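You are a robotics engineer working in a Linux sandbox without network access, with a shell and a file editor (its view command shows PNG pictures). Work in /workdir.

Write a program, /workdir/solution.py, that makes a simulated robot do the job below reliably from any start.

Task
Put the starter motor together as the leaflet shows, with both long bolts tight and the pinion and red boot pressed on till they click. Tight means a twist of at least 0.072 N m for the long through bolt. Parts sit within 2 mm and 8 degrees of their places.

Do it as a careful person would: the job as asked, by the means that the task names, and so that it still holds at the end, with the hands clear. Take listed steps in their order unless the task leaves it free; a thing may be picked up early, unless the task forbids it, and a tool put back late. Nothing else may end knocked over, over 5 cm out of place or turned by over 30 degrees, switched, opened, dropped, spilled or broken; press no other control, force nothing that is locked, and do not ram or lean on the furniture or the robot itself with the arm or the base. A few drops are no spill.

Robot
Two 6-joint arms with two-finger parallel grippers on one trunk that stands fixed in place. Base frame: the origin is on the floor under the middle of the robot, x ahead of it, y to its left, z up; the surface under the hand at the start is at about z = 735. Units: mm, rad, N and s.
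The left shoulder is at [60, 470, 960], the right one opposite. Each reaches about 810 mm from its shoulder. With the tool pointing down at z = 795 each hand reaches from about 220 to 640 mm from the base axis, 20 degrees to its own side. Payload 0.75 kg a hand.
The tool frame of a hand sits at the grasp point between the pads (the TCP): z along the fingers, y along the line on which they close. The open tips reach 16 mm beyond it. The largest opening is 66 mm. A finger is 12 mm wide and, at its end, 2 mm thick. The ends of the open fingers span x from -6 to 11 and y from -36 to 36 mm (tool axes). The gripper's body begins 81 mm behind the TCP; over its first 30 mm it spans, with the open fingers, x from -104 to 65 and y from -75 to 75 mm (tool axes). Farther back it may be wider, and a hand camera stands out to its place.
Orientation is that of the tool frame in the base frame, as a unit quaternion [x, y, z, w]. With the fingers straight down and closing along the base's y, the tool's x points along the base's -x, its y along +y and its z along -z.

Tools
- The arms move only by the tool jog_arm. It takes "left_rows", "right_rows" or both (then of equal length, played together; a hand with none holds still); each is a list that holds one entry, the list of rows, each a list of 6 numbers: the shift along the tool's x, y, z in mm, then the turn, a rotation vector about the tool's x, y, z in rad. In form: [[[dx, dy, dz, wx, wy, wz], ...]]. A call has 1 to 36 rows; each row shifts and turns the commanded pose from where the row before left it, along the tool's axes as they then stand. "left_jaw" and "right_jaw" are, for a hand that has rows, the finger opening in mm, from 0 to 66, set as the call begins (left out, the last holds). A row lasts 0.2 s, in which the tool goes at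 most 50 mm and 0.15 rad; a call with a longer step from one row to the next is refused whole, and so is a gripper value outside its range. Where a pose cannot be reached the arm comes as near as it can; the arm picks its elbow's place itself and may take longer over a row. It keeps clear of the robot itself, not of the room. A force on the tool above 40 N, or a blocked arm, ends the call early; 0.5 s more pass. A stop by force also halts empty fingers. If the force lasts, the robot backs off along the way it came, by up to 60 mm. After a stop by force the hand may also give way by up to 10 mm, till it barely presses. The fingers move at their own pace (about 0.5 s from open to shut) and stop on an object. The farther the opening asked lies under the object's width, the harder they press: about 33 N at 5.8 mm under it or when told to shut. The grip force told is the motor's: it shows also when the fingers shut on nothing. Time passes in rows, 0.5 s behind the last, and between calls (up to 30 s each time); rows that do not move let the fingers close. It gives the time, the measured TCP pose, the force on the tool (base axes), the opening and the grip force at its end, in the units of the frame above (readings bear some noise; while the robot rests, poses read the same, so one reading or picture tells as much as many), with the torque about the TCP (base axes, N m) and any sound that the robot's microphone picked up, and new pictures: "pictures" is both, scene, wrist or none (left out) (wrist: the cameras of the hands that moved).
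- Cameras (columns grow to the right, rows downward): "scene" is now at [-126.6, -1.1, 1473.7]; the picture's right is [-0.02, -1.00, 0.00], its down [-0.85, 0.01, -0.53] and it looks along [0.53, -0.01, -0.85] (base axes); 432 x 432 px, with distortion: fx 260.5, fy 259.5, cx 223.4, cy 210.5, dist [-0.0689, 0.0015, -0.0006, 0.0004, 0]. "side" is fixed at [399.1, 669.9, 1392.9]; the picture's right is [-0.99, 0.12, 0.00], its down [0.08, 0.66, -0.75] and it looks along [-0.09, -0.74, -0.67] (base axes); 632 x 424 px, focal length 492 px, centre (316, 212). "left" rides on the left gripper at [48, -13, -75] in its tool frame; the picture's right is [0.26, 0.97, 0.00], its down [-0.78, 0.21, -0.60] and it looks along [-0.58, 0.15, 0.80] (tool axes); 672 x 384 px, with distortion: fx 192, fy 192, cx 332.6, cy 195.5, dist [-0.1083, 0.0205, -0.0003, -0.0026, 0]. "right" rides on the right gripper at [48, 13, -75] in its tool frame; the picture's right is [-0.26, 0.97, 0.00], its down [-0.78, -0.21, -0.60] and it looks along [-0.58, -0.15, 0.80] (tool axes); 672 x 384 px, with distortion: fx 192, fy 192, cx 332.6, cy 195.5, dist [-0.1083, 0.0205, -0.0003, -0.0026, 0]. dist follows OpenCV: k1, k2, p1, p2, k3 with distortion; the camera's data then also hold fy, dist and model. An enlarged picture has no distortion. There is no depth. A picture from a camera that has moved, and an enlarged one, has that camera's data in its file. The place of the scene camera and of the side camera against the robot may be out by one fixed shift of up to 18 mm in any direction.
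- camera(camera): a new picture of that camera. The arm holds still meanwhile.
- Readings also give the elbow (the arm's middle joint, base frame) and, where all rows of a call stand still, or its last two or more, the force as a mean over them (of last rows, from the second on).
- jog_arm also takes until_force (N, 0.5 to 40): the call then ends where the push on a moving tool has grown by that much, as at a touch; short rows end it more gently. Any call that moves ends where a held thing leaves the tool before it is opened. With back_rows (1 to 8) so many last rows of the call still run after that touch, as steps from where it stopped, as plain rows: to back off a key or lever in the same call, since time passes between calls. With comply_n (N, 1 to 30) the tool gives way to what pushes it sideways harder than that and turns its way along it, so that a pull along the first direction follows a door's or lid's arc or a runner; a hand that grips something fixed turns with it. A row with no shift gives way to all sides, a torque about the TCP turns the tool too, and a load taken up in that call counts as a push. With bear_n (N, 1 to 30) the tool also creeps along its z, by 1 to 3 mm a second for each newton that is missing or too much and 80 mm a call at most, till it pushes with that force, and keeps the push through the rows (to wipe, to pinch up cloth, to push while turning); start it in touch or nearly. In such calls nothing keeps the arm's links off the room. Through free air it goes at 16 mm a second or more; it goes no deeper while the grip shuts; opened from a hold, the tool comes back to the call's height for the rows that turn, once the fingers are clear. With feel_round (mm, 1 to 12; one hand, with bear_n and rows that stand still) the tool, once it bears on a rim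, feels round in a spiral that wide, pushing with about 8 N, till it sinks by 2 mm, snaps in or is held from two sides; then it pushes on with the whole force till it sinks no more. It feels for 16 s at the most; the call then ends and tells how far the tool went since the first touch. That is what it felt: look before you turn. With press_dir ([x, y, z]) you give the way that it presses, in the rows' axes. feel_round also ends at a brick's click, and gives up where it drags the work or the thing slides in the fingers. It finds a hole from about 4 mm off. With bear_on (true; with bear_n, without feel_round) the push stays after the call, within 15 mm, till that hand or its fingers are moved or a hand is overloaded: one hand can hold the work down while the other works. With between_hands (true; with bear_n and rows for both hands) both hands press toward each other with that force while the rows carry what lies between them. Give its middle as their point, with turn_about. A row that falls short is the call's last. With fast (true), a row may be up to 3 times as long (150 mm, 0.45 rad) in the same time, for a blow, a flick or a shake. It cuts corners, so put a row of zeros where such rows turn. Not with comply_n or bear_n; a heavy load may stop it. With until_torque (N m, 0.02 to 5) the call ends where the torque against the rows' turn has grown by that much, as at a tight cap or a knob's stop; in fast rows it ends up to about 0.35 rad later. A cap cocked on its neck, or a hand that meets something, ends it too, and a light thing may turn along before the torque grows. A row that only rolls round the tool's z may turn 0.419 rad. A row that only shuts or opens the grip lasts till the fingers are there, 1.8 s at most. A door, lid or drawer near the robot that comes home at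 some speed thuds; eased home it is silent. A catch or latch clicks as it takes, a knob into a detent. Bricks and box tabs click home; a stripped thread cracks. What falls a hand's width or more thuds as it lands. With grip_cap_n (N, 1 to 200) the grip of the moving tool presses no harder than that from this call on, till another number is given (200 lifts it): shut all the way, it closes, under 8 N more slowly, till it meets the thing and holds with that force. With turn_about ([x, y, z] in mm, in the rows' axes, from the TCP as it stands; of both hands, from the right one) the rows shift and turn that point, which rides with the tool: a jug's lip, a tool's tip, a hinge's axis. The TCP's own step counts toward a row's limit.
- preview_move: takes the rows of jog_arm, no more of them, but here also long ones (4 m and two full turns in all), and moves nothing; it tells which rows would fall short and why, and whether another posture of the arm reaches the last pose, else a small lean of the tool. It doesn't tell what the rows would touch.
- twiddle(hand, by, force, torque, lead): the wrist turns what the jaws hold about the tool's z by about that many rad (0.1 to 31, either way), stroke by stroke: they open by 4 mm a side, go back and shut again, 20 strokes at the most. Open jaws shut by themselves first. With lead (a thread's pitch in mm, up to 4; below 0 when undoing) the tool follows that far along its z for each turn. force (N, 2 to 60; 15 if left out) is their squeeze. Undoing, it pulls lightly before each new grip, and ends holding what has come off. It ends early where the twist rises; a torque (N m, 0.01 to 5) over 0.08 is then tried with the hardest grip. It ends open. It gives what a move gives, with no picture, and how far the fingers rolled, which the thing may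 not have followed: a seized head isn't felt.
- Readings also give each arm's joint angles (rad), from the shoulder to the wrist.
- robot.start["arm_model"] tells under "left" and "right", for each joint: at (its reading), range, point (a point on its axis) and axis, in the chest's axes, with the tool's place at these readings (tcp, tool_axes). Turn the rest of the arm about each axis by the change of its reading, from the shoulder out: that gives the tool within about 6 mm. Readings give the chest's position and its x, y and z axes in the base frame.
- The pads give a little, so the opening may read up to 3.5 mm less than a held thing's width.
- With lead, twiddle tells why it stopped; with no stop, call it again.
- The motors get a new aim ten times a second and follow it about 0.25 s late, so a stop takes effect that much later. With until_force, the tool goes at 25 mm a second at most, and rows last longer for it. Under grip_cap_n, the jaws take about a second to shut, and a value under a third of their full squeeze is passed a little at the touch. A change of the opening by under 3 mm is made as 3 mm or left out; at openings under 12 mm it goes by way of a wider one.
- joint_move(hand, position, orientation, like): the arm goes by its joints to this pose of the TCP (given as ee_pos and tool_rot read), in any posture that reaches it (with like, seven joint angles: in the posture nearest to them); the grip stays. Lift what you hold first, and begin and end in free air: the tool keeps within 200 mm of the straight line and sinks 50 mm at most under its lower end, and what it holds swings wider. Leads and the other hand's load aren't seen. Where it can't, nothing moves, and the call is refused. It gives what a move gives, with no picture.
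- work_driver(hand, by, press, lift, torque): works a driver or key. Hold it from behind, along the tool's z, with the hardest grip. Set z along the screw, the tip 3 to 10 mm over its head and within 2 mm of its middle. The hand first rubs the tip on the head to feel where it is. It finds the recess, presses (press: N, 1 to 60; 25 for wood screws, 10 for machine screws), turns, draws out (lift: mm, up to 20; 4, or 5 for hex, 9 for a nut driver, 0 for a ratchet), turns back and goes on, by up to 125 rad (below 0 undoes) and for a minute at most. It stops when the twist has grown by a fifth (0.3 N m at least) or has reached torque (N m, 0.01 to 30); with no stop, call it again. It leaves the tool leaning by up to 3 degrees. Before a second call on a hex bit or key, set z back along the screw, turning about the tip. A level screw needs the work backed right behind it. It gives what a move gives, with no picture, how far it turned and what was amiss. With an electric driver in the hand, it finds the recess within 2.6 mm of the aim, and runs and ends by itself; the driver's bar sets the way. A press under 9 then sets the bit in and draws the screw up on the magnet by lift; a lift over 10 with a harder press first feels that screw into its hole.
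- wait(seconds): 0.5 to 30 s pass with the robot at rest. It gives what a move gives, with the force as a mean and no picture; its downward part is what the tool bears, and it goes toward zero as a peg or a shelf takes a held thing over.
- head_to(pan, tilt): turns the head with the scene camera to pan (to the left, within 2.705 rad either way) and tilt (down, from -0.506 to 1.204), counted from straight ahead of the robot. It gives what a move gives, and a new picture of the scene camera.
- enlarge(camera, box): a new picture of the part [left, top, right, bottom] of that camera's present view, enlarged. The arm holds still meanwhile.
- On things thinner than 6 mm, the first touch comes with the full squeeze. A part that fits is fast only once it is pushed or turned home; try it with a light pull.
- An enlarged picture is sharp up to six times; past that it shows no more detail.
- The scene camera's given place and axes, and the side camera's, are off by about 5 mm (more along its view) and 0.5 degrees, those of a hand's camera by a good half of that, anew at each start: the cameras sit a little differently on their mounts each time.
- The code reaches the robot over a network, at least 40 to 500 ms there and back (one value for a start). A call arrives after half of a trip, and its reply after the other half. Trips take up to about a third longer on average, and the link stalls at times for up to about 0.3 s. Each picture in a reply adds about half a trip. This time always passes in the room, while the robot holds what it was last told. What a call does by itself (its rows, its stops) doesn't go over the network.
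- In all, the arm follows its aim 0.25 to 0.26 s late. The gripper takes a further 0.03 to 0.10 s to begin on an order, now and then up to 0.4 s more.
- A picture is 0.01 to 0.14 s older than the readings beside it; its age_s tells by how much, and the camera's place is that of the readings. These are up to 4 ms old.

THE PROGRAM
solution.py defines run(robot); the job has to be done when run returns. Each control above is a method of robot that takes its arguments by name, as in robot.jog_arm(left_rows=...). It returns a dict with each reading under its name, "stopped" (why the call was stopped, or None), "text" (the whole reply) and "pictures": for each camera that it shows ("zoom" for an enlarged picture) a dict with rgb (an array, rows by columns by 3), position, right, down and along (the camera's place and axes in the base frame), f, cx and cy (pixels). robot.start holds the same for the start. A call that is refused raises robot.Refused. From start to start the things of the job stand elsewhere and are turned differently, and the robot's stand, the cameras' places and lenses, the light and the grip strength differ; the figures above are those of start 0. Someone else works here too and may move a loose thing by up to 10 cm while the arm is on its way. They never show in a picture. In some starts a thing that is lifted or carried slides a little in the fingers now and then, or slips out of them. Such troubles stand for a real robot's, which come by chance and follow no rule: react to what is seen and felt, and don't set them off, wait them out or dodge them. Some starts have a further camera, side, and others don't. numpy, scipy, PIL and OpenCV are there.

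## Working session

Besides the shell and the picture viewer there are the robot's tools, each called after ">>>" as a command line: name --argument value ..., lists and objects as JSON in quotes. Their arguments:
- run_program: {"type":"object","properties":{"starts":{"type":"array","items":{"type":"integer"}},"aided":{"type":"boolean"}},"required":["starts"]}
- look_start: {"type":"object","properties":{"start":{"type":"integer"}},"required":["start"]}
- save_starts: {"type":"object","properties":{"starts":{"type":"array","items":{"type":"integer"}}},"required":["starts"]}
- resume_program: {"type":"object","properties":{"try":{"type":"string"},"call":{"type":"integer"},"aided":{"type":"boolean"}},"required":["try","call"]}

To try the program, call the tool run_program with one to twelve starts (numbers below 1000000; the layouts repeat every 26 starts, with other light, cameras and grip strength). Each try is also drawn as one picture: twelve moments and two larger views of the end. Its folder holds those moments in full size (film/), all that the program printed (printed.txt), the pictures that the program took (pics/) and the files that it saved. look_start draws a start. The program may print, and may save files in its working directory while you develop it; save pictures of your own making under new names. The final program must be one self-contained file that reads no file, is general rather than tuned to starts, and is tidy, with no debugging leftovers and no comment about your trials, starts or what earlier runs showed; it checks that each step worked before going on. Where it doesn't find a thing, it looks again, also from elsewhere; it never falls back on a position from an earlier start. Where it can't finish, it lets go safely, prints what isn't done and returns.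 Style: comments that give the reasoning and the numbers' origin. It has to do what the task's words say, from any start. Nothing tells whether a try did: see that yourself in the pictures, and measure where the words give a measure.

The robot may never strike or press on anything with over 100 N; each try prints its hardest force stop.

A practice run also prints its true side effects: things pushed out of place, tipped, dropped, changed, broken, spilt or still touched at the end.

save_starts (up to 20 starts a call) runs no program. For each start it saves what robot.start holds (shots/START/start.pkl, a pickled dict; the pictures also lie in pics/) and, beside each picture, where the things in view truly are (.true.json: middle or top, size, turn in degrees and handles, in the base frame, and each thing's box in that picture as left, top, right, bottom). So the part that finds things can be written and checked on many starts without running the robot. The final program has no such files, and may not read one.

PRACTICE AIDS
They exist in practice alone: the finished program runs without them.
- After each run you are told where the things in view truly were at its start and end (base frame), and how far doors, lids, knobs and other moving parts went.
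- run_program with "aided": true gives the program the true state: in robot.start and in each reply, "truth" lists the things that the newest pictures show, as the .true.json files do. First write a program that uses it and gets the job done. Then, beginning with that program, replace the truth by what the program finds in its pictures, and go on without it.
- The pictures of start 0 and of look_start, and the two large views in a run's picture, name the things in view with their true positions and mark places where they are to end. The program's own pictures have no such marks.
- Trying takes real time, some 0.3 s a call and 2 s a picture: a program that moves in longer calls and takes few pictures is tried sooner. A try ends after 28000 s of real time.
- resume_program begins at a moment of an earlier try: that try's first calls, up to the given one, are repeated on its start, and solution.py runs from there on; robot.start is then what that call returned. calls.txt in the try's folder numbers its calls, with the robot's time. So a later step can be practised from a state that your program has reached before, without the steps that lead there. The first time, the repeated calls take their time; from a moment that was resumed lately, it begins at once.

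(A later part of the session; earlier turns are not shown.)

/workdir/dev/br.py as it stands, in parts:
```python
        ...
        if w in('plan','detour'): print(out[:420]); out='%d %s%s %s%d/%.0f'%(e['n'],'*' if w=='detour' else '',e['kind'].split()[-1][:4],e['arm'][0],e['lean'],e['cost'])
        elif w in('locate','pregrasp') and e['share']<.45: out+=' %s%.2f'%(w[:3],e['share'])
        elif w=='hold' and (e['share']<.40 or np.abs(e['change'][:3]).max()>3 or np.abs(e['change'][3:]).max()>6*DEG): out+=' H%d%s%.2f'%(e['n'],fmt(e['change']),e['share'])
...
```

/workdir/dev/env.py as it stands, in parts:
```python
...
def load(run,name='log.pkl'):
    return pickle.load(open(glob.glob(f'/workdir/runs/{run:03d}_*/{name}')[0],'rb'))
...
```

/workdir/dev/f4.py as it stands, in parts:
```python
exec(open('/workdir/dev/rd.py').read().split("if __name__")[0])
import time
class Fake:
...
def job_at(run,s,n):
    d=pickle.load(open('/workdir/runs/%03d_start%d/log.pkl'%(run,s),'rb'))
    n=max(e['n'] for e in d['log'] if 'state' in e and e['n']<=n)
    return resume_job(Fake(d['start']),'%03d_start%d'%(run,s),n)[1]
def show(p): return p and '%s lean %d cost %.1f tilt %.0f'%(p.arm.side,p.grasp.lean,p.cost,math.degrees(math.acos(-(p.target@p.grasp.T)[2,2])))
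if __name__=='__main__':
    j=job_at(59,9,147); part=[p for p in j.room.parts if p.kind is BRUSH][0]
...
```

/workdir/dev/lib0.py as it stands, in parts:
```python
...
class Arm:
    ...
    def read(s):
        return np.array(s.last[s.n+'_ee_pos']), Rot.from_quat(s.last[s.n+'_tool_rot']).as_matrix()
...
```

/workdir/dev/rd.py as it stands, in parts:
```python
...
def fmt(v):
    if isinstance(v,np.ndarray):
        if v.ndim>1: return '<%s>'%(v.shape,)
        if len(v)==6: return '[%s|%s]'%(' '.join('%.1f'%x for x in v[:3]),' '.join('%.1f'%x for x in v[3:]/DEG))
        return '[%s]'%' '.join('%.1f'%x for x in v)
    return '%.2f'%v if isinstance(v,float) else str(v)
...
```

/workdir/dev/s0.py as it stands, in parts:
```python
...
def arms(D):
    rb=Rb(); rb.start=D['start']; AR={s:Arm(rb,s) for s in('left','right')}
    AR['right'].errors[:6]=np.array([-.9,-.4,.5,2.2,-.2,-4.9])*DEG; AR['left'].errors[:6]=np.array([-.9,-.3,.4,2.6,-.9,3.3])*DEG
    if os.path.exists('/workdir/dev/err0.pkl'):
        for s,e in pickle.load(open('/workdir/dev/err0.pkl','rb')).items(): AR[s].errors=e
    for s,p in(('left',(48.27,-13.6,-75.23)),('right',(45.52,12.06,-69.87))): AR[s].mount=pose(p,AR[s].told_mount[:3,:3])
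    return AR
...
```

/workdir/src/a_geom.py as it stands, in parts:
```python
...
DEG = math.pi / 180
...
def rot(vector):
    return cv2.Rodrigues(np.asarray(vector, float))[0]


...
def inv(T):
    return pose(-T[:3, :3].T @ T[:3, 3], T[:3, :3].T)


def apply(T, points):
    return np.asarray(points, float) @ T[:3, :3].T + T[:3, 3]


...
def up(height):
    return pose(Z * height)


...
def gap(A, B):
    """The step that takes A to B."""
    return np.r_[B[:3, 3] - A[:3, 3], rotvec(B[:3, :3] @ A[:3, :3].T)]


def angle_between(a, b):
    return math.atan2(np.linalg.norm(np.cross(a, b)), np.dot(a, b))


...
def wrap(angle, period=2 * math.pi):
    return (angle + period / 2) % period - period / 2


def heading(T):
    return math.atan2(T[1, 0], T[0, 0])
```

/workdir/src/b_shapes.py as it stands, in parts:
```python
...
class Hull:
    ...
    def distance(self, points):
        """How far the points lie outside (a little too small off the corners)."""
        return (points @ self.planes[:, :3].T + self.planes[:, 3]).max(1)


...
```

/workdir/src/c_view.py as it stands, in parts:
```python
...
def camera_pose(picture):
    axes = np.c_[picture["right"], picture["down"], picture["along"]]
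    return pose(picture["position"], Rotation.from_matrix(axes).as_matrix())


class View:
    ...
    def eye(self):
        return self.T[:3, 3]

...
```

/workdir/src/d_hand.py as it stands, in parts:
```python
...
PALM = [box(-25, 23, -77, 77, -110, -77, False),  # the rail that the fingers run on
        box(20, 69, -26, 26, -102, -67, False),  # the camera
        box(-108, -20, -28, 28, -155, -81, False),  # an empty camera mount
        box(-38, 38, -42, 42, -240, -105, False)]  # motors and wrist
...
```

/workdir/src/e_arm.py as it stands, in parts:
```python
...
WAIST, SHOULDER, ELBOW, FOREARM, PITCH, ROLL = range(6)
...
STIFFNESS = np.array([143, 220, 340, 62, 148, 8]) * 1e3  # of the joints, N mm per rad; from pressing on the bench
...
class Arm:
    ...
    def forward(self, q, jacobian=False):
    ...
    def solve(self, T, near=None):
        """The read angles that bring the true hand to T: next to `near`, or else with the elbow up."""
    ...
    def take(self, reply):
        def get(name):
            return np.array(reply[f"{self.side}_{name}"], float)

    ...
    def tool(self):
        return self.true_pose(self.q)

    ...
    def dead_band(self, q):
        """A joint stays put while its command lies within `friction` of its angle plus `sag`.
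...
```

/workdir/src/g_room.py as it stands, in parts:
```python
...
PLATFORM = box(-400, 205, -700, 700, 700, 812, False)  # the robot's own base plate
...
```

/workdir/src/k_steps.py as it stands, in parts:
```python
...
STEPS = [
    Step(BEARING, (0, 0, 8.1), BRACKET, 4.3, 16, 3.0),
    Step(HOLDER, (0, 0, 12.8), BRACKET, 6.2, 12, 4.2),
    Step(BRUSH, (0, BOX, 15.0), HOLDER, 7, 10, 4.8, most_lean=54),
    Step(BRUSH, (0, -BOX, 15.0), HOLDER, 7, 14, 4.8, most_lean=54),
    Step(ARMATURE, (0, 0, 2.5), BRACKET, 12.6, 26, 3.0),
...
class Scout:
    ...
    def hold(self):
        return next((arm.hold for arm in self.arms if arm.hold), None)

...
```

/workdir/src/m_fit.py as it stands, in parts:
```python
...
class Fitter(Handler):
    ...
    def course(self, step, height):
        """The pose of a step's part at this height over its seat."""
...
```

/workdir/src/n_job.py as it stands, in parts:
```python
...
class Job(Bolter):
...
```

```bash
cd /workdir; cat src/f_parts.py
```

```text
# ---------------------------------------------------------------------------
# The parts, measured on enlarged pictures. Each model stands on z = 0 the way
# up that it goes into the motor, whose axis is the bracket's z.
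# ---------------------------------------------------------------------------

ENDS = "ends"


class Kind:
    """solids: the shape. paints: its colours, the most telling first. grips: (point between the
    fingertips, width, direction in which the fingers close: an angle about z, None for any, or
    ENDS for along z). fold: how many turns about z look alike (0: any)."""

    def __init__(self, name, solids, paints, grips=(), fold=0):
        self.name, self.solids, self.paints, self.grips, self.fold = name, solids, paints, grips, fold
        self.cloud = surface(solids)
        self.height = self.cloud[:, 2].max()
        self.radius = np.hypot(self.cloud[:, 0], self.cloud[:, 1]).max()
        self.middle = Z * self.height / 2
        self.outline = self.cloud[ConvexHull(self.cloud).vertices]
        self.size = max(self.radius, self.height / 2)
        self.topples = self.height > self.radius


def standing_poses(kind):
    return [spin(yaw * DEG) for yaw in (np.arange(0, 360 / kind.fold, 14) if kind.fold else [0])]


def rest_poses(kind):
    """The turns in which a kind can rest on a flat top."""
    poses = standing_poses(kind)
    if kind.topples:
        if kind is not HOUSING:  # which is alike at both ends
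            poses += [pose(axes=rot(X * math.pi)) @ R for R in poses]
        poses += [spin(yaw * DEG) @ pose(axes=rot(Y * 90 * DEG)) @ spin(roll * DEG)
                  for yaw in range(0, 360, 18 if kind.size < 30 else 9) for roll in ((0, 90) if kind.fold == 2 else (0,))]
    return poses


def turned(outline, angle):
    return np.array(outline) @ rot(Z * angle)[:2, :2].T


def only_lines(hull, wanted):
    hull.lines, hull.creases = [line for line in hull.lines if wanted(line)], []
    return hull


# Colours against the board's wood, which takes out the light: log of red over green,
# of green over blue, and of brightness; then how far hue and brightness vary with shading.
WOOD, BENCH = (0, 0, -0.1, 0.08, 0.45), (-0.34, -0.43, -0.4, 0.08, 0.45)
PAPER, SILVER, STEEL = (-0.16, -0.27, 0.45, 0.08, 0.25), (-0.16, -0.27, 0.1, 0.06, 0.5), (-0.16, -0.27, -0.5, 0.07, 0.6)
BLACK, BROWN, COPPER = (-0.1, -0.2, -1.3, 0.2, 0.35), (0.2, -0.08, -0.3, 0.07, 0.4), (0.45, 0.1, -0.2, 0.15, 0.5)
RED, ORANGE = (0.75, -0.22, -0.4, 0.2, 0.5), (0.6, -0.03, -0.3, 0.17, 0.5)
BRASS, DARK_BRASS = (0.03, 0.36, -0.1, 0.12, 0.4), (0.3, 0.8, -0.8, 0.25, 0.6)

EAR = 34.0  # from the motor's axis to each bolt, along the bracket's y
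STUD = -40.0  # the terminal stud, along the bracket's x
BOX = 14.7  # the middle of each brush box, along the holder's y

BRACKET = Kind("end bracket", [
    Lathe([(4.4, 0, 0), (30, 0, 0), (30, 10.1), (25.1, 10.1, 0), (25.1, 16.6), (24.2, 17.4), (23.05, 17.4),
           (23.05, 6.8, 0), (13.7, 6.8, 0), (13.7, 12), (11.85, 12), (11.3, 11.3), (11.3, 7.5, 0), (4.95, 7.5),
           (4.4, 6.8)]),
    Lathe([(0, 6.8, 0), (6.95, 6.8), (6.95, 10.1), (3, 10.1, 0), (3, 21.5, 0), (2, 22.5), (0, 22.5, 0)], (STUD, 0)),
    only_lines(prism([(25, -17.9), (44.1, -30), (52, -27.9), (52, 27.9), (44.1, 30), (25, 17.9)], 0, 6.45),
               lambda line: line[:, 0].max() > 26 and line[:, 2].max() > 1),
    box(-48, -26, -8, 8, 0, 6.8, False),
    *(Lathe([(2.4, 0, 0), (6.83, 0, 0), (6.83, 10.5), (4.25, 10.5), (2.4, 8.7)], (0, y)) for y in (-EAR, EAR)),
    *(Lathe([(0, 6.8, 0), (1.97, 6.8, 0), (1.97, 17.2, 0), (1.13, 18.5), (0, 18.5, 0)], (x, 0)) for x in (-18, 18)),
    *(circle(3.27, 6.45, (44.1, y)) for y in (-20, 20))],
    [SILVER], [((0, 0, 12.5), 50.2, None)], fold=1)

BEARING = Kind("bearing", [
    Lathe([(3.97, 0, 0), (10.91, 0), (10.91, 5.95), (10.41, 6.95), (9.27, 6.95), (6.04, 6.95), (4.66, 6.95), (3.97, 6.2)])],
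    [RED, SILVER], [((0, 0, 4.1), 22, None)])

HOLDER = Kind("brush holder", [
    Lathe([(11.43, 0), (22.32, 0), (22.32, 2.17), (11.43, 2.17)]),
    *(circle(2.37, 2.17, (x, 0)) for x in (-18, 18)),
    # Each box has a back, a sill, two sides and two lips.
    *(box(-6.37, 6.37, s * y0, s * y1, z0, z1) for s in (-1, 1)
      for y0, y1, z0, z1 in ((20.07, 21.21, 2.17, 9.06), (9.58, 12.09, 2, 2.22))),
    *(box(k * x0, k * 7.6, s * y0, s * y1, 2.17, 9.06) for s in (-1, 1) for k in (-1, 1)
      for x0, y0, y1 in ((6.37, 9.3, 20.53), (5.23, 8.53, 9.3)))],
    [DARK_BRASS, BROWN],
    [((0, 0, 5.5), 42.4, 90 * DEG), ((0, BOX, 5.5), 15.2, 0), ((0, -BOX, 5.5), 15.2, 0)], fold=2)

BRUSH = Kind("brush", [
    Hull([(x * (5.97 - chamfer), y * (4.88 - chamfer), z) for x in (-1, 1) for y in (-1, 1)
          for chamfer, z in ((1.15, 0), (0, 1.85), (0, 12.2))]),
    Lathe([(0, 12.2, 0), (1.59, 12.2, 0), (1.59, 12.84), (0, 12.84, 0)])],
    [BLACK, STEEL], [((0, 0, 8), 12, 0), ((0, 0, 8), 9.8, 90 * DEG)], fold=2)

ARMATURE = Kind("armature", [
    Lathe([(0, 0, 0), (3, 0, 0), (3.82, 0.85), (3.82, 13.5, 0), (8.15, 14.9), (8.15, 25, 0), (15.1, 27.4, 0),
           (15.1, 30, 0), (17.37, 30), (17.37, 54.5), (15.1, 54.5, 0), (15.1, 57.9), (6, 60.7), (6, 64.2),
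           (3.82, 64.2, 0), (3.82, 87.5), (3.05, 87.5, 0), (3.05, 98.6, 0), (2, 99.8), (0, 99.8, 0)])],
    [COPPER, STEEL], [((0, 0, 41), 35, None)])

RING = Kind("seal ring", [
    Lathe([(26.3, 0, 0), (27.9, 0, 0), (28.59, 0.8), (28.59, 2.1), (27.9, 2.9, 0), (26.3, 2.9, 0), (25.6, 2.1),
           (25.6, 0.8)])],
    # Squeezed from outside it gives and slips out, so it is taken by its wall.
    [ORANGE], [((27.1 * math.cos(a), 27.1 * math.sin(a), 0.9), 3, a) for a in np.arange(0, 360, 20) * DEG])

HOUSING = Kind("housing", [
    Lathe([(25.56, 0, 0), (27.15, 0), (27.15, 56), (25.56, 56), (25.56, 42.4, 0), (20.12, 42.4), (18.77, 40.9, 0),
           (18.77, 15.1, 0), (20.12, 13.6, 0), (25.56, 13.6, 0)])],
    [BLACK], [((0, 0, 40), 54.3, None)])

SHIM = Kind("shim", [Lathe([(4.36, 0, 0), (8.99, 0, 0), (8.99, 1.6), (4.36, 1.6)])],
            [BRASS], [((0, 0, -2.2), 18, None)])

COVER = Kind("nose cover", [
    Lathe([(4.22, 0, 0), (24.1, 0, 0), (24.1, 4.72, 0), (28.44, 4.72), (28.44, 9.25), (12.26, 9.25, 0), (12.26, 21.4),
           (11.66, 22.1), (4.92, 22.1), (4.22, 21.4)]),
    *(Lathe([(2.61, 4.22, 0), (6.91, 4.22), (6.91, 9.9), (3.07, 9.9), (2.61, 9.45)], (0, y)) for y in (-34.15, 34.15))],
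    [SILVER], [((0, 0, 12.5), 24.5, None)], fold=2)

BOLT = Kind("through bolt", [
    Lathe([(0, 0, 0), (1.9, 0, 0), (2.54, 0.6), (2.54, 69.8, 0), (4.47, 69.8), (4.47, 72.84), (3.63, 74), (2.86, 74),
           (0, 71, 0)])],
    [SILVER], [((0, 0, 69), 8.9, None)])

PINION = Kind("pinion", [
    Lathe([(3.24, 0, 0), (8.83, 0, 0), (8.83, 10.17, 0), (5.77, 10.17), (5.77, 13.22), (3.94, 13.22), (3.24, 12.6)]),
    *(only_lines(prism(turned([(8.62, -1.99), (10.92, -1.29), (10.92, 1.29), (8.62, 1.99)], k * 40 * DEG), 0, 10.17),
                 lambda line: np.hypot(line[:, 0], line[:, 1]).max() > 10) for k in range(9))],
    [STEEL], [((0, 0, 4), 21.5, None)], fold=9)

BOOT = Kind("boot", [
    Lathe([(0, 12, 0), (3.36, 12, 0), (3.36, 0.97), (4.51, 0), (7.48, 0), (7.48, 12.72), (6.65, 15, 0), (5.2, 16.8, 0),
           (3.26, 18, 0), (0, 18, 0)])],
    [RED], [((0, 0, 7), 15, None), ((0, 0, 9), 18, ENDS)])

# The parts board, with its top at z = 0: the bolts' block, the armature's stand and the ring's rails.
BOARD_SIZE = 145, 300  # half its depth and width
BOARD = box(-BOARD_SIZE[0], BOARD_SIZE[0], -BOARD_SIZE[1], BOARD_SIZE[1], -10, 0)
FIXTURES = [box(89, 111, -266, -194, 0, 50), box(90, 120, 105, 135, 0, 16),
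            box(-58, -2, 239, 243, 0, 8), box(-58, -2, 267, 271, 0, 8)]
BOARD_THICKNESS = 10.0
# Where the board's rails and holes can hold a part's foot.
RESTS = {BEARING: [(-30, 100, 8)], HOLDER: [(-30, 175, 8)], RING: [(-30, 255, 8)], SHIM: [(-30, -95, 8)],
         ARMATURE: [(105, 120, 4)], BOLT: [(100, -205, 0), (100, -255, 0)]}
# The leaflet is an A3 sheet that leans back by 25 degrees; the middle of its foot is the origin.
LEAFLET = Hull([(x, y, z) for x, z in ((-1, 0), (193, 0), (115, 270)) for y in (-215, 215)], False)
```

```bash
cd /workdir; cat > dev/g1.py <<'E'
src=open('/workdir/dev/f4.py').read(); exec(src[:src.rindex("if __name__")])
def show_pose(j,arm,q,tag):
    T=arm.forward(q)
    pts=[apply(T,h.corners) for h in PALM]
    low=[p[np.argmin(PLATFORM.distance(p))] for p in pts]
    print(tag,'tcp',T[:3,3].round(0),'dist',[round(float(PLATFORM.distance(p).min()),1) for p in pts],'pt',[l.round(0).tolist() for l in low[1:3]],'q',q.round(3))
for s,n,pushes in ((132,1124,(21,27,32)),(132,1151,(27,32)),(132,1177,(21,)),(134,1279,(32,)),(136,1372,(36,52)),(135,1345,(52,))):
    j=job_at(63,s,n)
    arm=min(j.arms,key=lambda a:a.forward(a.q)[2,3])
    for push in pushes:
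        lever=arm.forward(arm.q,True)[1][2]
        show_pose(j,arm,arm.q+arm.dead_band(arm.q)[0]-lever*push/STIFFNESS,'%d %d %s %d'%(s,n,arm.side,push))
j=job_at(63,130,1223); arm=j.arms[0]; show_pose(j,arm,arm.q,'130'); show_pose(j,arm,arm.solve(up(-6.5)@arm.tool,arm.q)+[0,.0,0,0,0,0],'130 low')
E
python3 dev/g1.py
```

```text
132 1124 left 21 tcp [305.   6. 777.] dist [37.6, 87.6, 15.8, 56.2] pt [[293.0, 28.0, 881.0], [193.0, -56.0, 828.0]] q [ 1.18  0.82  1.27 -0.29  1.05 -1.54]
132 1124 left 27 tcp [302.  10. 768.] dist [35.8, 86.2, 7.0, 49.8] pt [[291.0, 30.0, 872.0], [191.0, -53.0, 819.0]] q [ 1.18  0.84  1.28 -0.29  1.05 -1.54]
132 1124 left 32 tcp [300.  13. 760.] dist [34.3, 85.1, -0.2, 43.3] pt [[290.0, 32.0, 865.0], [189.0, -50.0, 812.0]] q [ 1.18  0.85  1.28 -0.28  1.05 -1.54]
132 1151 left 27 tcp [300.  10. 768.] dist [33.5, 83.9, 7.1, 47.3] pt [[289.0, 30.0, 872.0], [188.0, -52.0, 819.0]] q [ 1.18  0.83  1.29 -0.28  1.05 -1.54]
132 1151 left 32 tcp [298.  14. 760.] dist [32.0, 82.8, -0.1, 43.3] pt [[288.0, 32.0, 865.0], [187.0, -50.0, 812.0]] q [ 1.18  0.84  1.29 -0.28  1.05 -1.54]
132 1177 right 21 tcp [313.  -8. 773.] dist [47.4, 100.6, 18.5, 57.5] pt [[306.0, -30.0, 877.0], [206.0, 57.0, 831.0]] q [ 1.14  0.84  1.23 -0.22  1.08 -1.59]
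134 1279 left 32 tcp [349. -13. 746.] dist [72.0, 101.8, 133.4, 101.9] pt [[307.0, -54.0, 826.0], [338.0, 30.0, 822.0]] q [0.97 0.96 1.11 0.22 0.99 2.04]
136 1372 left 36 tcp [351.  71. 756.] dist [72.0, 130.3, 17.3, 71.5] pt [[335.0, 90.0, 860.0], [222.0, 60.0, 804.0]] q [ 1.05  0.77  1.48 -0.37  0.91 -1.57]
136 1372 left 52 tcp [343.  82. 734.] dist [66.7, 125.4, 10.8, 66.2] pt [[330.0, 96.0, 840.0], [216.0, 67.0, 786.0]] q [ 1.05  0.8   1.49 -0.36  0.91 -1.57]
135 1345 right 52 tcp [362. -81. 710.] dist [68.2, 136.4, 36.0, 83.9] pt [[341.0, -87.0, 815.0], [241.0, 8.0, 829.0]] q [ 1.02  0.95  1.28 -0.31  1.07 -1.2 ]
130 tcp [316. -26. 787.] dist [40.4, 80.8, 3.0, 53.1] pt [[286.0, -50.0, 887.0], [181.0, -27.0, 815.0]] q [ 1.23  0.81  1.3  -0.5   0.89 -1.85]
130 low tcp [315. -26. 780.] dist [40.3, 80.8, -3.5, 46.6] pt [[286.0, -50.0, 880.0], [180.0, -27.0, 808.0]] q [ 1.23  0.82  1.3  -0.5   0.88 -1.84]
```

```bash
cd /workdir; rm -f /tmp/a.png; python3 dev/rd.py 63 135 1262-1286 motor,hold,inspect | cut -c1-200
```

```text
1263 2198s hold boot [0.5 -0.0 0.4|-1.1 0.0 2.8] 0.66
1265 2207s hold boot [-0.2 0.0 0.1|-0.8 -0.3 2.6] 0.63
1266 2207s motor brack [-0.6 0.5 0.2|0.1 0.2 0.2] 0.43
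1269 2212s hold boot [-0.8 -0.1 0.1|0.5 -3.2 0.3] 0.65
1270 2212s motor brack [0.3 -0.2 0.1|-0.1 0.1 -0.0] 0.42
1274 2220s settled boot [0.1 0.6 -0.6]
   lower 12.1(1.5,3.3) 10.0(1.7,2.9) 7.6(0.8,1.6) 6.9(1.1,1.6)
1284 2235s motor brack [-0.1 0.2 -0.0|0.1 -0.0 -0.1] 0.43
1285 2235s inspect boot [0.5 -0.0 -1.6|-0.4 0.7 -0.1] free=[3.3 4.4 8.1|-0.7 1.8 0.0] free_share=0.38 0.35
1285 2235s plan boot cost=4.86 arm=right lean=17.00
```

View /tmp/a.png

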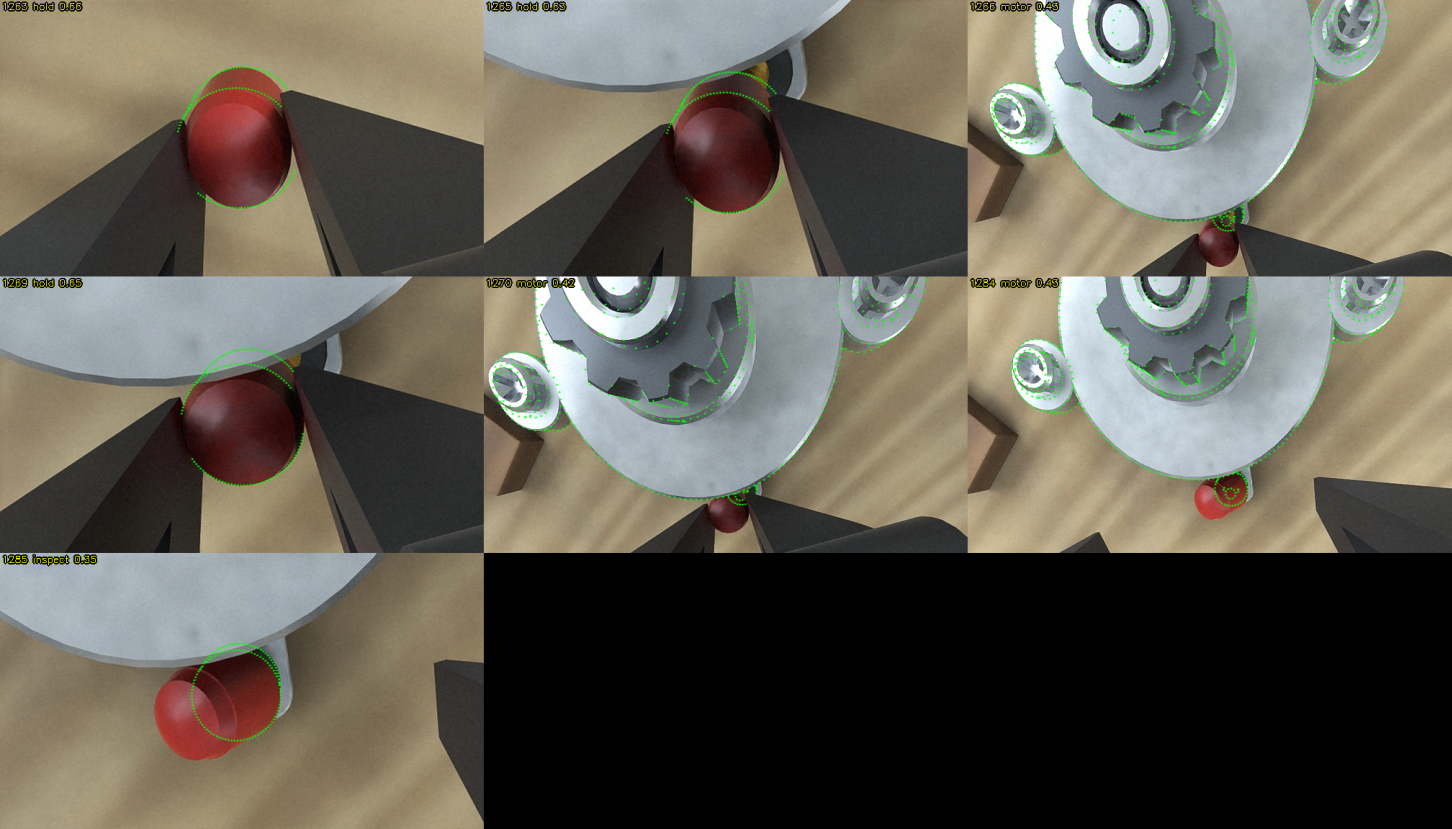

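```bash
cd /workdir; cat > dev/g2.py <<'E'
exec(open('/workdir/dev/rd.py').read().split("if __name__")[0])
for s in (130,131,132,134,135,136,141,142,144,146):
    d=pickle.load(open('/workdir/runs/063_start%d/log.pkl'%s,'rb')); tr={e['n']:e['things'] for e in d['log'] if e['tag']=='truth'}
    rows=[]
    for e in d['log']:
        if e.get('what')=='motor' and e.get('held') and e['held'][0]=='boot' and e['n'] in tr:
            T={t[0]:t for t in tr[e['n']]}
            if 'boot' not in T or 'bracket' not in T: continue
            h=(T['bracket'][2]+90)*DEG; R=rot(Z*h); stud=np.array(T['bracket'][1])+R@[-42,0,0]
            true=R.T@(np.array(T['boot'][1])-stud); true[2]=T['boot'][1][2]-745-9-10.1
            B=e['T']; est=apply(inv(B),apply(e['held'][1],Z*9))-[-40,0,19.1]
            rows.append('%d:%s yaw%+.1f tilt%d/%.0f'%(e['n'],fmt(est-true),wrap(heading(B)-h)/DEG,T['boot'][3],angle_between(e['held'][1][:3,2],Z)/DEG))
    print(s,*rows[:7])
E
python3 dev/g2.py
```

```text
130 1177:[-1.4 0.4 1.7] yaw+0.7 tilt2/0 1182:[-1.0 0.6 0.8] yaw+0.8 tilt2/1 1208:[-0.4 0.9 0.6] yaw+1.2 tilt0/1 1212:[-0.5 0.9 0.4] yaw+1.0 tilt1/0 1219:[-0.2 0.3 -0.2] yaw+0.9 tilt6/5 1230:[-1.0 0.9 -0.4] yaw+0.9 tilt2/1 1257:[-0.6 0.5 -0.1] yaw+1.1 tilt0/0
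131 1152:[-2.2 -1.1 1.8] yaw-0.8 tilt3/1 1156:[-0.9 -0.5 -0.2] yaw-0.8 tilt2/3
132 1091:[-0.7 0.3 0.7] yaw+0.5 tilt0/1 1095:[-1.5 0.4 1.6] yaw+0.6 tilt1/1
134 1244:[-1.7 -0.1 1.6] yaw+0.6 tilt3/1 1248:[-2.0 -0.4 1.3] yaw+0.6 tilt2/0
135 1266:[-0.0 -0.5 -0.1] yaw-0.1 tilt1/0 1270:[-0.0 -0.1 0.2] yaw-0.2 tilt1/3
136 1309:[-2.6 -1.1 1.7] yaw-0.2 tilt2/1 1313:[-1.8 -0.1 2.2] yaw-0.3 tilt3/0
141 1021:[-0.1 0.4 0.6] yaw+0.2 tilt0/1 1025:[-0.6 1.0 0.9] yaw+0.1 tilt0/0
142 1153:[-0.6 0.2 0.2] yaw+0.9 tilt0/0 1157:[-1.4 0.2 0.8] yaw+0.5 tilt0/0 1168:[0.3 -0.2 -0.6] yaw+0.4 tilt14/6 1176:[-0.5 0.6 -1.6] yaw+0.5 tilt13/5 1182:[-0.6 0.9 -2.3] yaw+0.3 tilt12/4 1192:[0.3 0.9 -1.5] yaw+0.6 tilt10/1 1198:[0.3 1.1 -0.4] yaw+0.7 tilt10/3
144 1297:[-1.7 0.2 1.6] yaw+0.1 tilt2/0 1301:[-1.0 0.8 1.3] yaw+0.2 tilt3/0
146 1123:[-1.4 -0.6 1.2] yaw-0.4 tilt2/2 1127:[-1.8 -0.3 1.6] yaw-0.5 tilt1/1
```

```bash
cd /workdir; cat > dev/g3.py <<'E'
src=open('/workdir/dev/f4.py').read(); exec(src[:src.rindex("if __name__")])
d=pickle.load(open('/workdir/runs/063_start135/log.pkl','rb'))
for e in d['log']:
    if e.get('what')=='motor' and 1264<e['n']<1286:
        B=e['T']; print(e['n'],'B',B[:3,3].round(1),round(heading(B)/DEG,1),'tilt',round(angle_between(B[:3,2],Z)/DEG,2),'stud',apply(B,[-40,0,22]).round(1), 'held',e['held'] and (apply(e['held'][1],Z*9).round(1),(apply(inv(B),apply(e['held'][1],Z*0))).round(1)))
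    if e['tag']=='truth' and 1264<e['n']<1286: print(e['n'],[t for t in e['things'] if t[0] in('boot','bracket','cover','pinion')])
j=job_at(63,135,1274); print(j.bracket.T[:3,3],j.hold.T[:3,3],j.course(STEPS[-1],15)[:3,3], j.bracket.in_motor)
E
python3 dev/g3.py
```

```text
1265 [('bracket', [419.0, -99.0, 756.0], -128.0, 0), ('cover', [417.0, -97.0, 822.0], 52.0, 0), ('pinion', [417.0, -98.0, 842.0], -10.0, 0), ('boot', [386.0, -71.0, 794.0], -168.0, 1)]
1266 [('bracket', [419.0, -99.0, 756.0], -128.0, 0), ('cover', [417.0, -97.0, 822.0], 52.0, 0), ('pinion', [417.0, -98.0, 842.0], -10.0, 0), ('boot', [386.0, -71.0, 794.0], -168.0, 1)]
1266 B [418.  -83.8 744.8] -38.1 tilt 0.55 stud [386.4 -59.1 766.4] held (array([385.9, -57.3, 793.3]), array([-41.3,   1.2,  39.9]))
1269 [('bracket', [419.0, -99.0, 756.0], -128.0, 0), ('cover', [417.0, -97.0, 822.0], 52.0, 0), ('pinion', [417.0, -98.0, 842.0], -10.0, 0), ('boot', [387.0, -69.0, 782.0], -168.0, 1)]
1270 [('bracket', [419.0, -99.0, 756.0], -128.0, 0), ('cover', [417.0, -97.0, 822.0], 52.0, 0), ('pinion', [417.0, -98.0, 842.0], -10.0, 0), ('boot', [387.0, -69.0, 782.0], -168.0, 1)]
1270 B [418.3 -83.9 744.9] -38.2 tilt 0.52 stud [386.7 -59.2 766.5] held (array([387.6, -55. , 781.8]), array([-42.3,   4. ,  28.3]))
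1284 [('bracket', [419.0, -99.0, 756.0], -129.0, 0), ('cover', [417.0, -97.0, 822.0], 52.0, 0), ('pinion', [417.0, -98.0, 842.0], -10.0, 0), ('boot', [389.0, -69.0, 772.0], -169.0, 36)]
1284 B [418.2 -83.8 744.8] -38.2 tilt 0.53 stud [386.6 -59.  766.5] held None
1285 [('bracket', [419.0, -99.0, 756.0], -129.0, 0), ('cover', [417.0, -97.0, 822.0], 52.0, 0), ('pinion', [417.0, -98.0, 842.0], -10.0, 0), ('boot', [389.0, -69.0, 772.0], -169.0, 36)]
[418.31 -83.95 744.87] [386.01 -59.47 769.45] [386.64 -59.17 769.63] [[1. 0. 0. 0.]
 [0. 1. 0. 0.]
 [0. 0. 1. 0.]
 [0. 0. 0. 1.]]
```

```bash
cd /workdir; cat > dev/g3.py <<'E'
src=open('/workdir/dev/f4.py').read(); exec(src[:src.rindex("if __name__")])
d=pickle.load(open('/workdir/runs/063_start135/log.pkl','rb'))
j=job_at(63,135,1274); a=j.arms[1]; print(a.errors[:18].reshape(3,6)/DEG)
for e in d['log']:
    if 1262<e['n']<1281:
        if e['tag']=='call':
            a.take(e['reply']); T,J=a.forward(a.q,True); x,y=-100*T[:2,2]; lever=J[2]+J[3]*y-J[4]*x
            print(e['n'],e['name'],'read',a.read[:3,3],'true',a.tool[:3,3].round(1),'q',a.q.round(3).tolist(),'lever',lever[3].round(1))
        if 'tool' in e: print(e['n'],e['what'],'tool',e['tool'][:3,3].round(1), 'held',e['held'] and apply(inv(e['tool']),apply(e['held'][1],Z*9)).round(1))
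E
python3 dev/g3.py
```

```text
[[-0.78 -0.01  0.11  3.72  0.65 -0.83]
 [-0.    0.11  0.19  0.08 -0.01  0.  ]
 [-0.    0.   -0.01  0.02 -0.02  0.  ]]
1263 hold tool [ 371.6 -270.6  786.2] held [ 3.7  0.  14.6]
1264 jog_arm read [380.3 -59.9 807.7] true [379.2 -56.4 806.9] q [1.015, 0.745, 1.314, -0.323, 1.078, -1.388] lever -24.5
1265 hold tool [379.8 -53.4 807.1] held [ 4.1 -0.1 15. ]
1266 motor tool [379.8 -53.4 807.1] held [ 4.  -0.1 15.1]
1267 jog_arm read [381.6 -58.1 796.9] true [380.6 -54.7 796.2] q [1.015, 0.768, 1.31, -0.327, 1.055, -1.379] lever -24.2
1268 jog_arm read [381.7 -57.5 796.3] true [380.8 -54.1 795.6] q [1.014, 0.768, 1.312, -0.327, 1.049, -1.379] lever -24.1
1269 hold tool [381.6 -51.4 795.8] held [ 4.  -0.1 15.1]
1270 motor tool [381.6 -51.4 795.8] held [ 3.7 -0.1 15.2]
1271 jog_arm read [380.8 -57.8 795.5] true [379.7 -54.9 794.3] q [1.036, 0.784, 1.296, -0.384, 1.082, -1.337] lever -28.7
1272 jog_arm read [381.3 -56.8 795.2] true [380.2 -53.9 794. ] q [1.035, 0.785, 1.294, -0.382, 1.078, -1.337] lever -28.5
1273 jog_arm read [381.2 -57.6 794.7] true [380.2 -54.7 793.5] q [1.035, 0.784, 1.3, -0.385, 1.073, -1.333] lever -28.6
1274 jog_arm read [380.5 -58.  793.3] true [379.4 -55.2 792.1] q [1.036, 0.784, 1.305, -0.386, 1.068, -1.33] lever -28.5
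1275 jog_arm read [382.5 -54.5 790.6] true [381.5 -51.7 789.4] q [1.036, 0.798, 1.287, -0.387, 1.066, -1.329] lever -28.6
1276 jog_arm read [382.7 -54.8 788.5] true [381.7 -52.1 787.3] q [1.037, 0.802, 1.288, -0.391, 1.063, -1.325] lever -28.7
1277 jog_arm read [381.8 -56.1 786.1] true [380.9 -53.4 784.9] q [1.036, 0.801, 1.298, -0.389, 1.054, -1.326] lever -28.3
1278 jog_arm read [382.  -56.1 785.4] true [381.1 -53.4 784.2] q [1.036, 0.803, 1.297, -0.393, 1.054, -1.326] lever -28.5
1279 jog_arm read [382.8 -56.8 785.6] true [381.9 -54.1 784.4] q [1.034, 0.803, 1.297, -0.391, 1.054, -1.33] lever -28.4
1280 jog_arm read [383.  -56.8 785.9] true [382.1 -54.  784.7] q [1.033, 0.803, 1.295, -0.39, 1.056, -1.33] lever -28.4
```

```bash
cd /workdir; cat > dev/g4.py <<'E'
src=open('/workdir/dev/f4.py').read(); exec(src[:src.rindex("if __name__")])
for s in map(int,sys.argv[2:]):
    run=int(sys.argv[1])
    d=pickle.load(open('/workdir/runs/%03d_start%d/log.pkl'%(run,s),'rb'))
    j=job_at(run,s,5000); last=None; rows=[]
    for e in d['log']:
        if e['tag']=='call': last=e
        if e['tag']=='note' and 'tool' in e and e['n']>110 and e['what'] in('hold','motor','pregrasp','locate'):
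            for a in j.arms: a.take(last['reply'])
            a=min(j.arms,key=lambda a:np.linalg.norm(a.tool[:3,3]-e['tool'][:3,3]))
            g=gap(a.tool,e['tool']); rows.append((e['n'],e['t'],a.side=='right',*g[:3],*(g[3:]/DEG),a.q[ROLL],e['n']-last['n']))
    R=np.array(rows); print('start',s)
    for side in (0,1):
        r=R[R[:,2]==side]
        for t0 in range(0,2800,400):
            m=r[(r[:,1]>=t0)&(r[:,1]<t0+400)]
            if len(m): print('  side',side,'t',t0,'n',len(m),'mean',m[:,3:9].mean(0).round(2),'sd',m[:,3:6].std(0).round(2),'max',np.abs(m[:,3:6]).max().round(1))
E
python3 dev/g4.py 63 135 142 131
```

```text
start 135
  side 0 t 0 n 5 mean [ 0.46  0.42  0.01 -0.05 -0.03 -0.05] sd [0.2  0.15 0.17] max 0.7
  side 0 t 400 n 17 mean [ 0.37 -0.49  0.39  0.07 -0.04  0.02] sd [0.41 0.48 0.35] max 1.2
  side 0 t 800 n 1 mean [ 0.45 -0.55  0.72  0.19 -0.03  0.06] sd [0. 0. 0.] max 0.7
  side 1 t 0 n 27 mean [ 1.12  1.04  0.19  0.1  -0.09 -0.03] sd [0.67 0.61 0.19] max 2.2
  side 1 t 400 n 27 mean [ 1.09  0.83  0.15  0.09 -0.09 -0.08] sd [0.54 0.56 0.21] max 1.7
  side 1 t 800 n 44 mean [ 0.24  0.55  0.13 -0.   -0.04  0.02] sd [0.56 1.03 0.24] max 3.2
  side 1 t 1200 n 19 mean [-0.11  2.18  0.05  0.13  0.08  0.11] sd [0.81 1.2  0.22] max 3.2
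  side 1 t 1600 n 23 mean [ 0.33  1.2   0.05  0.06 -0.01  0.02] sd [1.06 1.07 0.16] max 3.2
  side 1 t 2000 n 36 mean [ 0.78  1.64  0.21  0.15 -0.06 -0.  ] sd [0.6  1.28 0.35] max 3.9
  side 1 t 2400 n 10 mean [0.41 3.28 0.29 0.29 0.05 0.06] sd [0.32 0.34 0.3 ] max 4.1
start 142
  side 0 t 0 n 34 mean [ 0.71  0.09  0.15 -0.09 -0.06 -0.03] sd [0.58 0.31 0.22] max 1.5
  side 0 t 400 n 20 mean [ 0.82 -0.07  0.24 -0.11 -0.05 -0.06] sd [0.48 0.32 0.32] max 1.4
  side 0 t 800 n 9 mean [ 0.21 -1.14  0.19 -0.02  0.16  0.27] sd [0.42 0.48 0.17] max 1.4
  side 0 t 1200 n 7 mean [ 0.57 -0.38  0.32 -0.09 -0.01 -0.  ] sd [0.65 0.44 0.23] max 1.6
  side 0 t 1600 n 3 mean [ 0.89  0.26  0.14 -0.1  -0.13 -0.07] sd [0.35 0.04 0.13] max 1.3
  side 0 t 2000 n 3 mean [ 0.45 -0.83  0.11 -0.07  0.05 -0.04] sd [0.07 0.75 0.15] max 1.4
  side 1 t 400 n 34 mean [ 0.78  0.42 -0.11 -0.    0.07 -0.04] sd [0.24 0.25 0.2 ] max 1.4
  side 1 t 800 n 15 mean [-0.11  1.24  0.05 -0.08  0.07  0.13] sd [0.5  0.9  0.18] max 2.4
  side 1 t 1200 n 15 mean [ 0.21  0.82 -0.01 -0.06  0.05 -0.02] sd [0.68 0.64 0.26] max 2.0
  side 1 t 1600 n 28 mean [ 0.67  0.66 -0.09 -0.01  0.06 -0.  ] sd [0.38 0.49 0.23] max 1.9
  side 1 t 2000 n 25 mean [ 0.39  1.63 -0.04 -0.09  0.09 -0.08] sd [0.26 0.64 0.26] max 2.1
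start 131
  side 0 t 0 n 4 mean [-0.82 -0.42 -0.05 -0.03  0.04  0.02] sd [0.34 0.07 0.06] max 1.2
  side 0 t 400 n 17 mean [-0.73  0.19 -0.04 -0.    0.04  0.02] sd [0.85 0.54 0.31] max 1.9
  side 0 t 2000 n 1 mean [-1.32 -0.39 -0.16  0.06  0.09  0.  ] sd [0. 0. 0.] max 1.3
  side 1 t 0 n 16 mean [-0.5  -0.26  0.23  0.01  0.02 -0.  ] sd [0.65 0.63 0.13] max 1.8
  side 1 t 400 n 41 mean [-0.6   0.09  0.15  0.04  0.03  0.02] sd [0.61 0.32 0.16] max 1.8
  side 1 t 800 n 24 mean [ 0.02 -2.1   0.29  0.02  0.01  0.21] sd [0.85 1.2  0.17] max 3.1
  side 1 t 1200 n 19 mean [-0.49 -1.47  0.23  0.03  0.02  0.09] sd [0.93 1.29 0.12] max 3.2
  side 1 t 1600 n 23 mean [-0.48 -0.89  0.14  0.04  0.04  0.03] sd [1.03 1.19 0.15] max 3.1
  side 1 t 2000 n 24 mean [-0.35 -0.54  0.17  0.03  0.02  0.01] sd [0.97 0.9  0.17] max 2.8
```

```bash
cd /workdir; ls runs/063_start135/pics | sed -n '1,6p;200,204p'; ls runs/063_start135/pics | wc -l; f=$(ls runs/063_start135/pics/*.json | sed -n 100p); echo $f; cat $f | head -c 700; echo; cat src/h_calibrate.py
```

```text
000_left.json
000_left.png
000_right.json
000_right.png
000_scene.json
000_scene.png
123_zoom.png
1241_zoom.json
1241_zoom.png
1243_zoom.json
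1243_zoom.png
688
runs/063_start135/pics/123_zoom.json
{"position": [393.6, -204.9, 861.8], "right": [-0.9713, 0.2361, 0.0293], "down": [0.1654, 0.5817, 0.7963], "along": [0.171, 0.7783, -0.6042], "f": 958.5, "cx": 319.6, "cy": 310.3, "age_s": 0.044}


# ---------------------------------------------------------------------------
# Calibration: each hand's camera on its own fingertips, each arm on the bracket
# ---------------------------------------------------------------------------

def calibrate_mount(arm):
    """Find where the camera sits on the hand. The fingertips are one rigid model per opening,
    so each picture is fitted as if the camera had been moved to put its finger at opening 0."""
    pictures = []
    for opening in (66, 24):
        arm.set_jaw(opening)
        for side in (-1, 1):
            frame = zoom_frame(View(arm.lens, arm.mount), ball([4, side * (arm.width / 2 + 2), 6], 15))
            picture = arm.robot.enlarge(camera=arm.side, box=frame)["pictures"]["zoom"]
            pictures.append((picture, side, arm.width))
    arm.set_jaw(66)
    return fit_mount(arm, pictures)


def fit_mount(arm, pictures):
    best = None
    for depth in (-5, 0, 5):
        # Each fingertip's apparent place gives a line on which the camera lies.
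        A, b, shares = np.eye(3) / 5 ** 2, arm.told_mount[:3, 3] / 5 ** 2, []
        for picture, side, opening in pictures:
            view, tip = View(picture, arm.told_mount), [fingers(opening)[0 if side < 0 else 3]]
            T = pose(unit(np.array([TIP_MIDDLE, 0, TIP]) - view.eye) * depth)
            T, _ = slide_to_edges(tip, T, view, 7)
            T, share, _, cover = fit_edges(tip, T, [view], [3, 3, 3, 1e-4, 1e-4, 1e-4], start=5.5)
            weight = np.linalg.inv(cover[:3, :3] + 0.1 ** 2 * np.eye(3)) * (share > 0.3)
            A, b = A + weight, b + weight @ (view.eye - T[:3, 3])
            shares.append(share)
        if best is None or np.mean(shares) > best[0]:
            best = np.mean(shares), np.linalg.solve(A, b)
    arm.mount = pose(best[1], arm.told_mount[:3, :3])
    return best[0]


def fit_errors(arm, sights, target):
    """The arm's errors that best explain where its camera saw the target from each posture."""
    def misfit(x):
        errors = x * ERROR_SPREAD
        # The model leaves about 0.3 mm and 3 mrad unexplained.
        return np.r_[np.ravel([gap(target, arm.true_pose(q, errors) @ arm.mount @ seen) / np.repeat([0.3, 0.003], 3)
                               for q, seen in sights]), x]

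    result = least_squares(misfit, arm.errors / ERROR_SPREAD, loss="soft_l1", f_scale=2.0, max_nfev=12)
    arm.errors = result.x * ERROR_SPREAD
    return np.abs(result.fun[:-len(ERROR_SPREAD)]).max()


# Yaw, tilt and roll of the hand (degrees): wide apart, so that they tell the joints' errors apart.
CALIBRATION_VIEWS = [(0, 15, 0), (0, 35, 0), (-50, 20, -15), (-60, 0, 15), (60, 0, -15), (50, 25, 15), (0, 0, 0)]


def calibrate(arm, room, bracket):
    """Before this the hand may be 30 mm off, so the first looks are from well above. Returns whether it worked."""
    sights = []
    for yaw, tilt, roll in CALIBRATION_VIEWS:
        rough = len(sights) < 2
        spots = (spot for distance in ((130, 160) if rough else (70, 100, 130)) for spot in room.viewpoints(
            arm, bracket.centre, distance, [yaw, yaw / 2], range(tilt, 55, 5), roll, FAR if rough else 20))
        _, spot = next(spots, (None, None))
        if spot is None:
            continue
        room.travel(arm, spot, margin=FAR if rough else 20)
        if arm.mount is arm.told_mount:
            calibrate_mount(arm)
        doubt = 45 if not sights else 12
        view = arm.look(ball(bracket.centre, 48 + doubt / 2))
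        guesses = [bracket.T @ spin(a * DEG) for a in ((-8, -4, 0, 4, 8) if rough else (0,))]
        T, share, *_ = match(BRACKET.solids, guesses, view, doubt, [20, 20, 20, 0.1, 0.1, 0.1], room.bodies([bracket], bracket.centre))
        if share > 0.35:
            sights.append((view.q, inv(view.T) @ T))
            fit_errors(arm, sights, bracket.T)
    return len(sights) >= 4
```

```bash
cd /workdir; cat > dev/g5.py <<'E'
src=open('/workdir/dev/f4.py').read(); exec(src[:src.rindex("if __name__")])
import json
def data(run,s):
    d=pickle.load(open('/workdir/runs/%03d_start%d/log.pkl'%(run,s),'rb'))
    j=Job(Fake(d['start'])); calls={e['n']:e for e in d['log'] if e['tag']=='call'}; out={0:[],1:[]}
    for f in glob.glob('/workdir/runs/%03d_start%d/pics/*_zoom.json'%(run,s)):
        n=int(os.path.basename(f).split('_')[0]); c=json.load(open(f))
        if n-1 not in calls: continue
        for a in j.arms: a.take(calls[n-1]['reply'])
        C=camera_pose(c)
        k=int(np.argmin([np.linalg.norm((a.read@a.told_mount)[:3,3]-C[:3,3]) for a in j.arms])); a=j.arms[k]
        if np.linalg.norm((a.read@a.told_mount)[:3,3]-C[:3,3])<12: out[k].append((n,a.read,a.forward(a.q),C,a.q))
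    return j,out
if __name__=='__main__':
  for s in map(int,sys.argv[2:]):
    j,out=data(int(sys.argv[1]),s)
    for k in (0,1):
        o=sorted(out[k],key=lambda x:x[0]); a=j.arms[k]
        A=np.vstack([np.c_[r[2][:3,:3],np.eye(3)] for r in o]); b=np.concatenate([r[3][:3,3]-r[2][:3,3] for r in o])
        x=np.linalg.lstsq(A,b,rcond=None)[0]; res=(A@x-b).reshape(-1,3)
        x0=np.linalg.lstsq(A[:,:3],b,rcond=None)[0]; res0=(A[:,:3]@x0-b).reshape(-1,3)
        rr=np.array([gap(r[2]@a.told_mount,r[3])[3:]/DEG for r in o])
        print(s,a.side,len(o),'told',a.told_mount[:3,3].round(1),'tool-only',x0.round(1),res0.std(0).round(2),'| both',x.round(1),res.std(0).round(2),'rot',rr.mean(0).round(2),rr.std(0).round(2))
E
python3 dev/g5.py 63 135 142 131 140 145
```

```text
135 left 2 told [ 47.3 -13.4 -74.1] tool-only [ 47.5 -12.7 -73.7] [0.23 0.28 0.06] | both [ -98.8  -19.3 -127.4  -45.8   88.8 -119.8] [0.06 0.12 0.06] rot [-0.04  0.05  0.03] [0.08 0.17 0.02]
135 right 16 told [ 48.   14.1 -74.7] tool-only [ 48.4  11.9 -78. ] [3.69 2.85 3.64] | both [ 48.9  12.3 -69.3  -0.1   0.4   9.1] [3.35 2.18 3.65] rot [0.37 0.96 2.46] [1.58 1.38 4.34]
142 left 6 told [ 47.6 -13.5 -74.3] tool-only [ 47.1 -13.8 -79.4] [0.94 1.12 4.02] | both [ 47.4 -13.9 -80.6   0.9  -1.5  -1. ] [0.99 1.09 3.98] rot [-0.44 -0.23  0.35] [0.66 0.34 0.35]
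142 right 2 told [ 48.2  13.8 -74.7] tool-only [ 52.   21.6 -76.8] [0.27 0.1  1.58] | both [-131.8   81.7  -29.3  122.3  150.2   46.1] [0.44 0.35 1.18] rot [-0.35  0.15 -1.02] [0.18 0.12 0.2 ]
131 left 2 told [ 49.1 -11.9 -74.4] tool-only [ 49.2 -13.2 -74.8] [0.06 0.04 0.05] | both [-1569.6   634.3  1295.  -1489.2  1598.8   377.1] [0.01 0.02 0.01] rot [-0.02  0.09 -0.01] [0.   0.01 0.01]
131 right 2 told [ 48.3  11.2 -74.5] tool-only [ 50.9  12.2 -82.2] [0.05 0.04 0.05] | both [ 866.5 -494.5 -684.1  168.3  921.5 -637.8] [0.02 0.01 0.02] rot [-0.85  0.49  0.03] [0. 0. 0.]
140 left 2 told [ 48.3 -13.3 -74.2] tool-only [ 47.8 -12.8 -74.2] [0.11 0.13 0.06] | both [  -8.1   37.4 -137.8  -58.5    2.4  -79. ] [0.03 0.02 0.01] rot [ 0.21  0.01 -0.01] [0.01 0.11 0.02]
140 right 2 told [ 48.6  13.6 -73.7] tool-only [ 50.   12.4 -70.6] [1.78 0.41 0.02] | both [ 59.9   1.1 -48.4 -11.    5.9  23.8] [0.24 0.05 0.57] rot [ 0.15  0.03 -0.18] [0.01 0.06 0.14]
145 left 2 told [ 47.5 -11.8 -74.5] tool-only [ 48.9 -11.4 -74.4] [0.08 0.3  0.07] | both [ -54.3  166.7   -8.7 -212.3  -18.3   35.9] [0.06 0.29 0.03] rot [-0.05 -0.09 -0.06] [0.08 0.   0.  ]
145 right 1 told [ 50.   12.8 -74.6] tool-only [ 54.1  14.2 -68.4] [0. 0. 0.] | both [ 27.    7.1 -34.2 -28.1 -30.9  14.5] [0. 0. 0.] rot [ -8.75   7.53 -14.97] [0. 0. 0.]
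```

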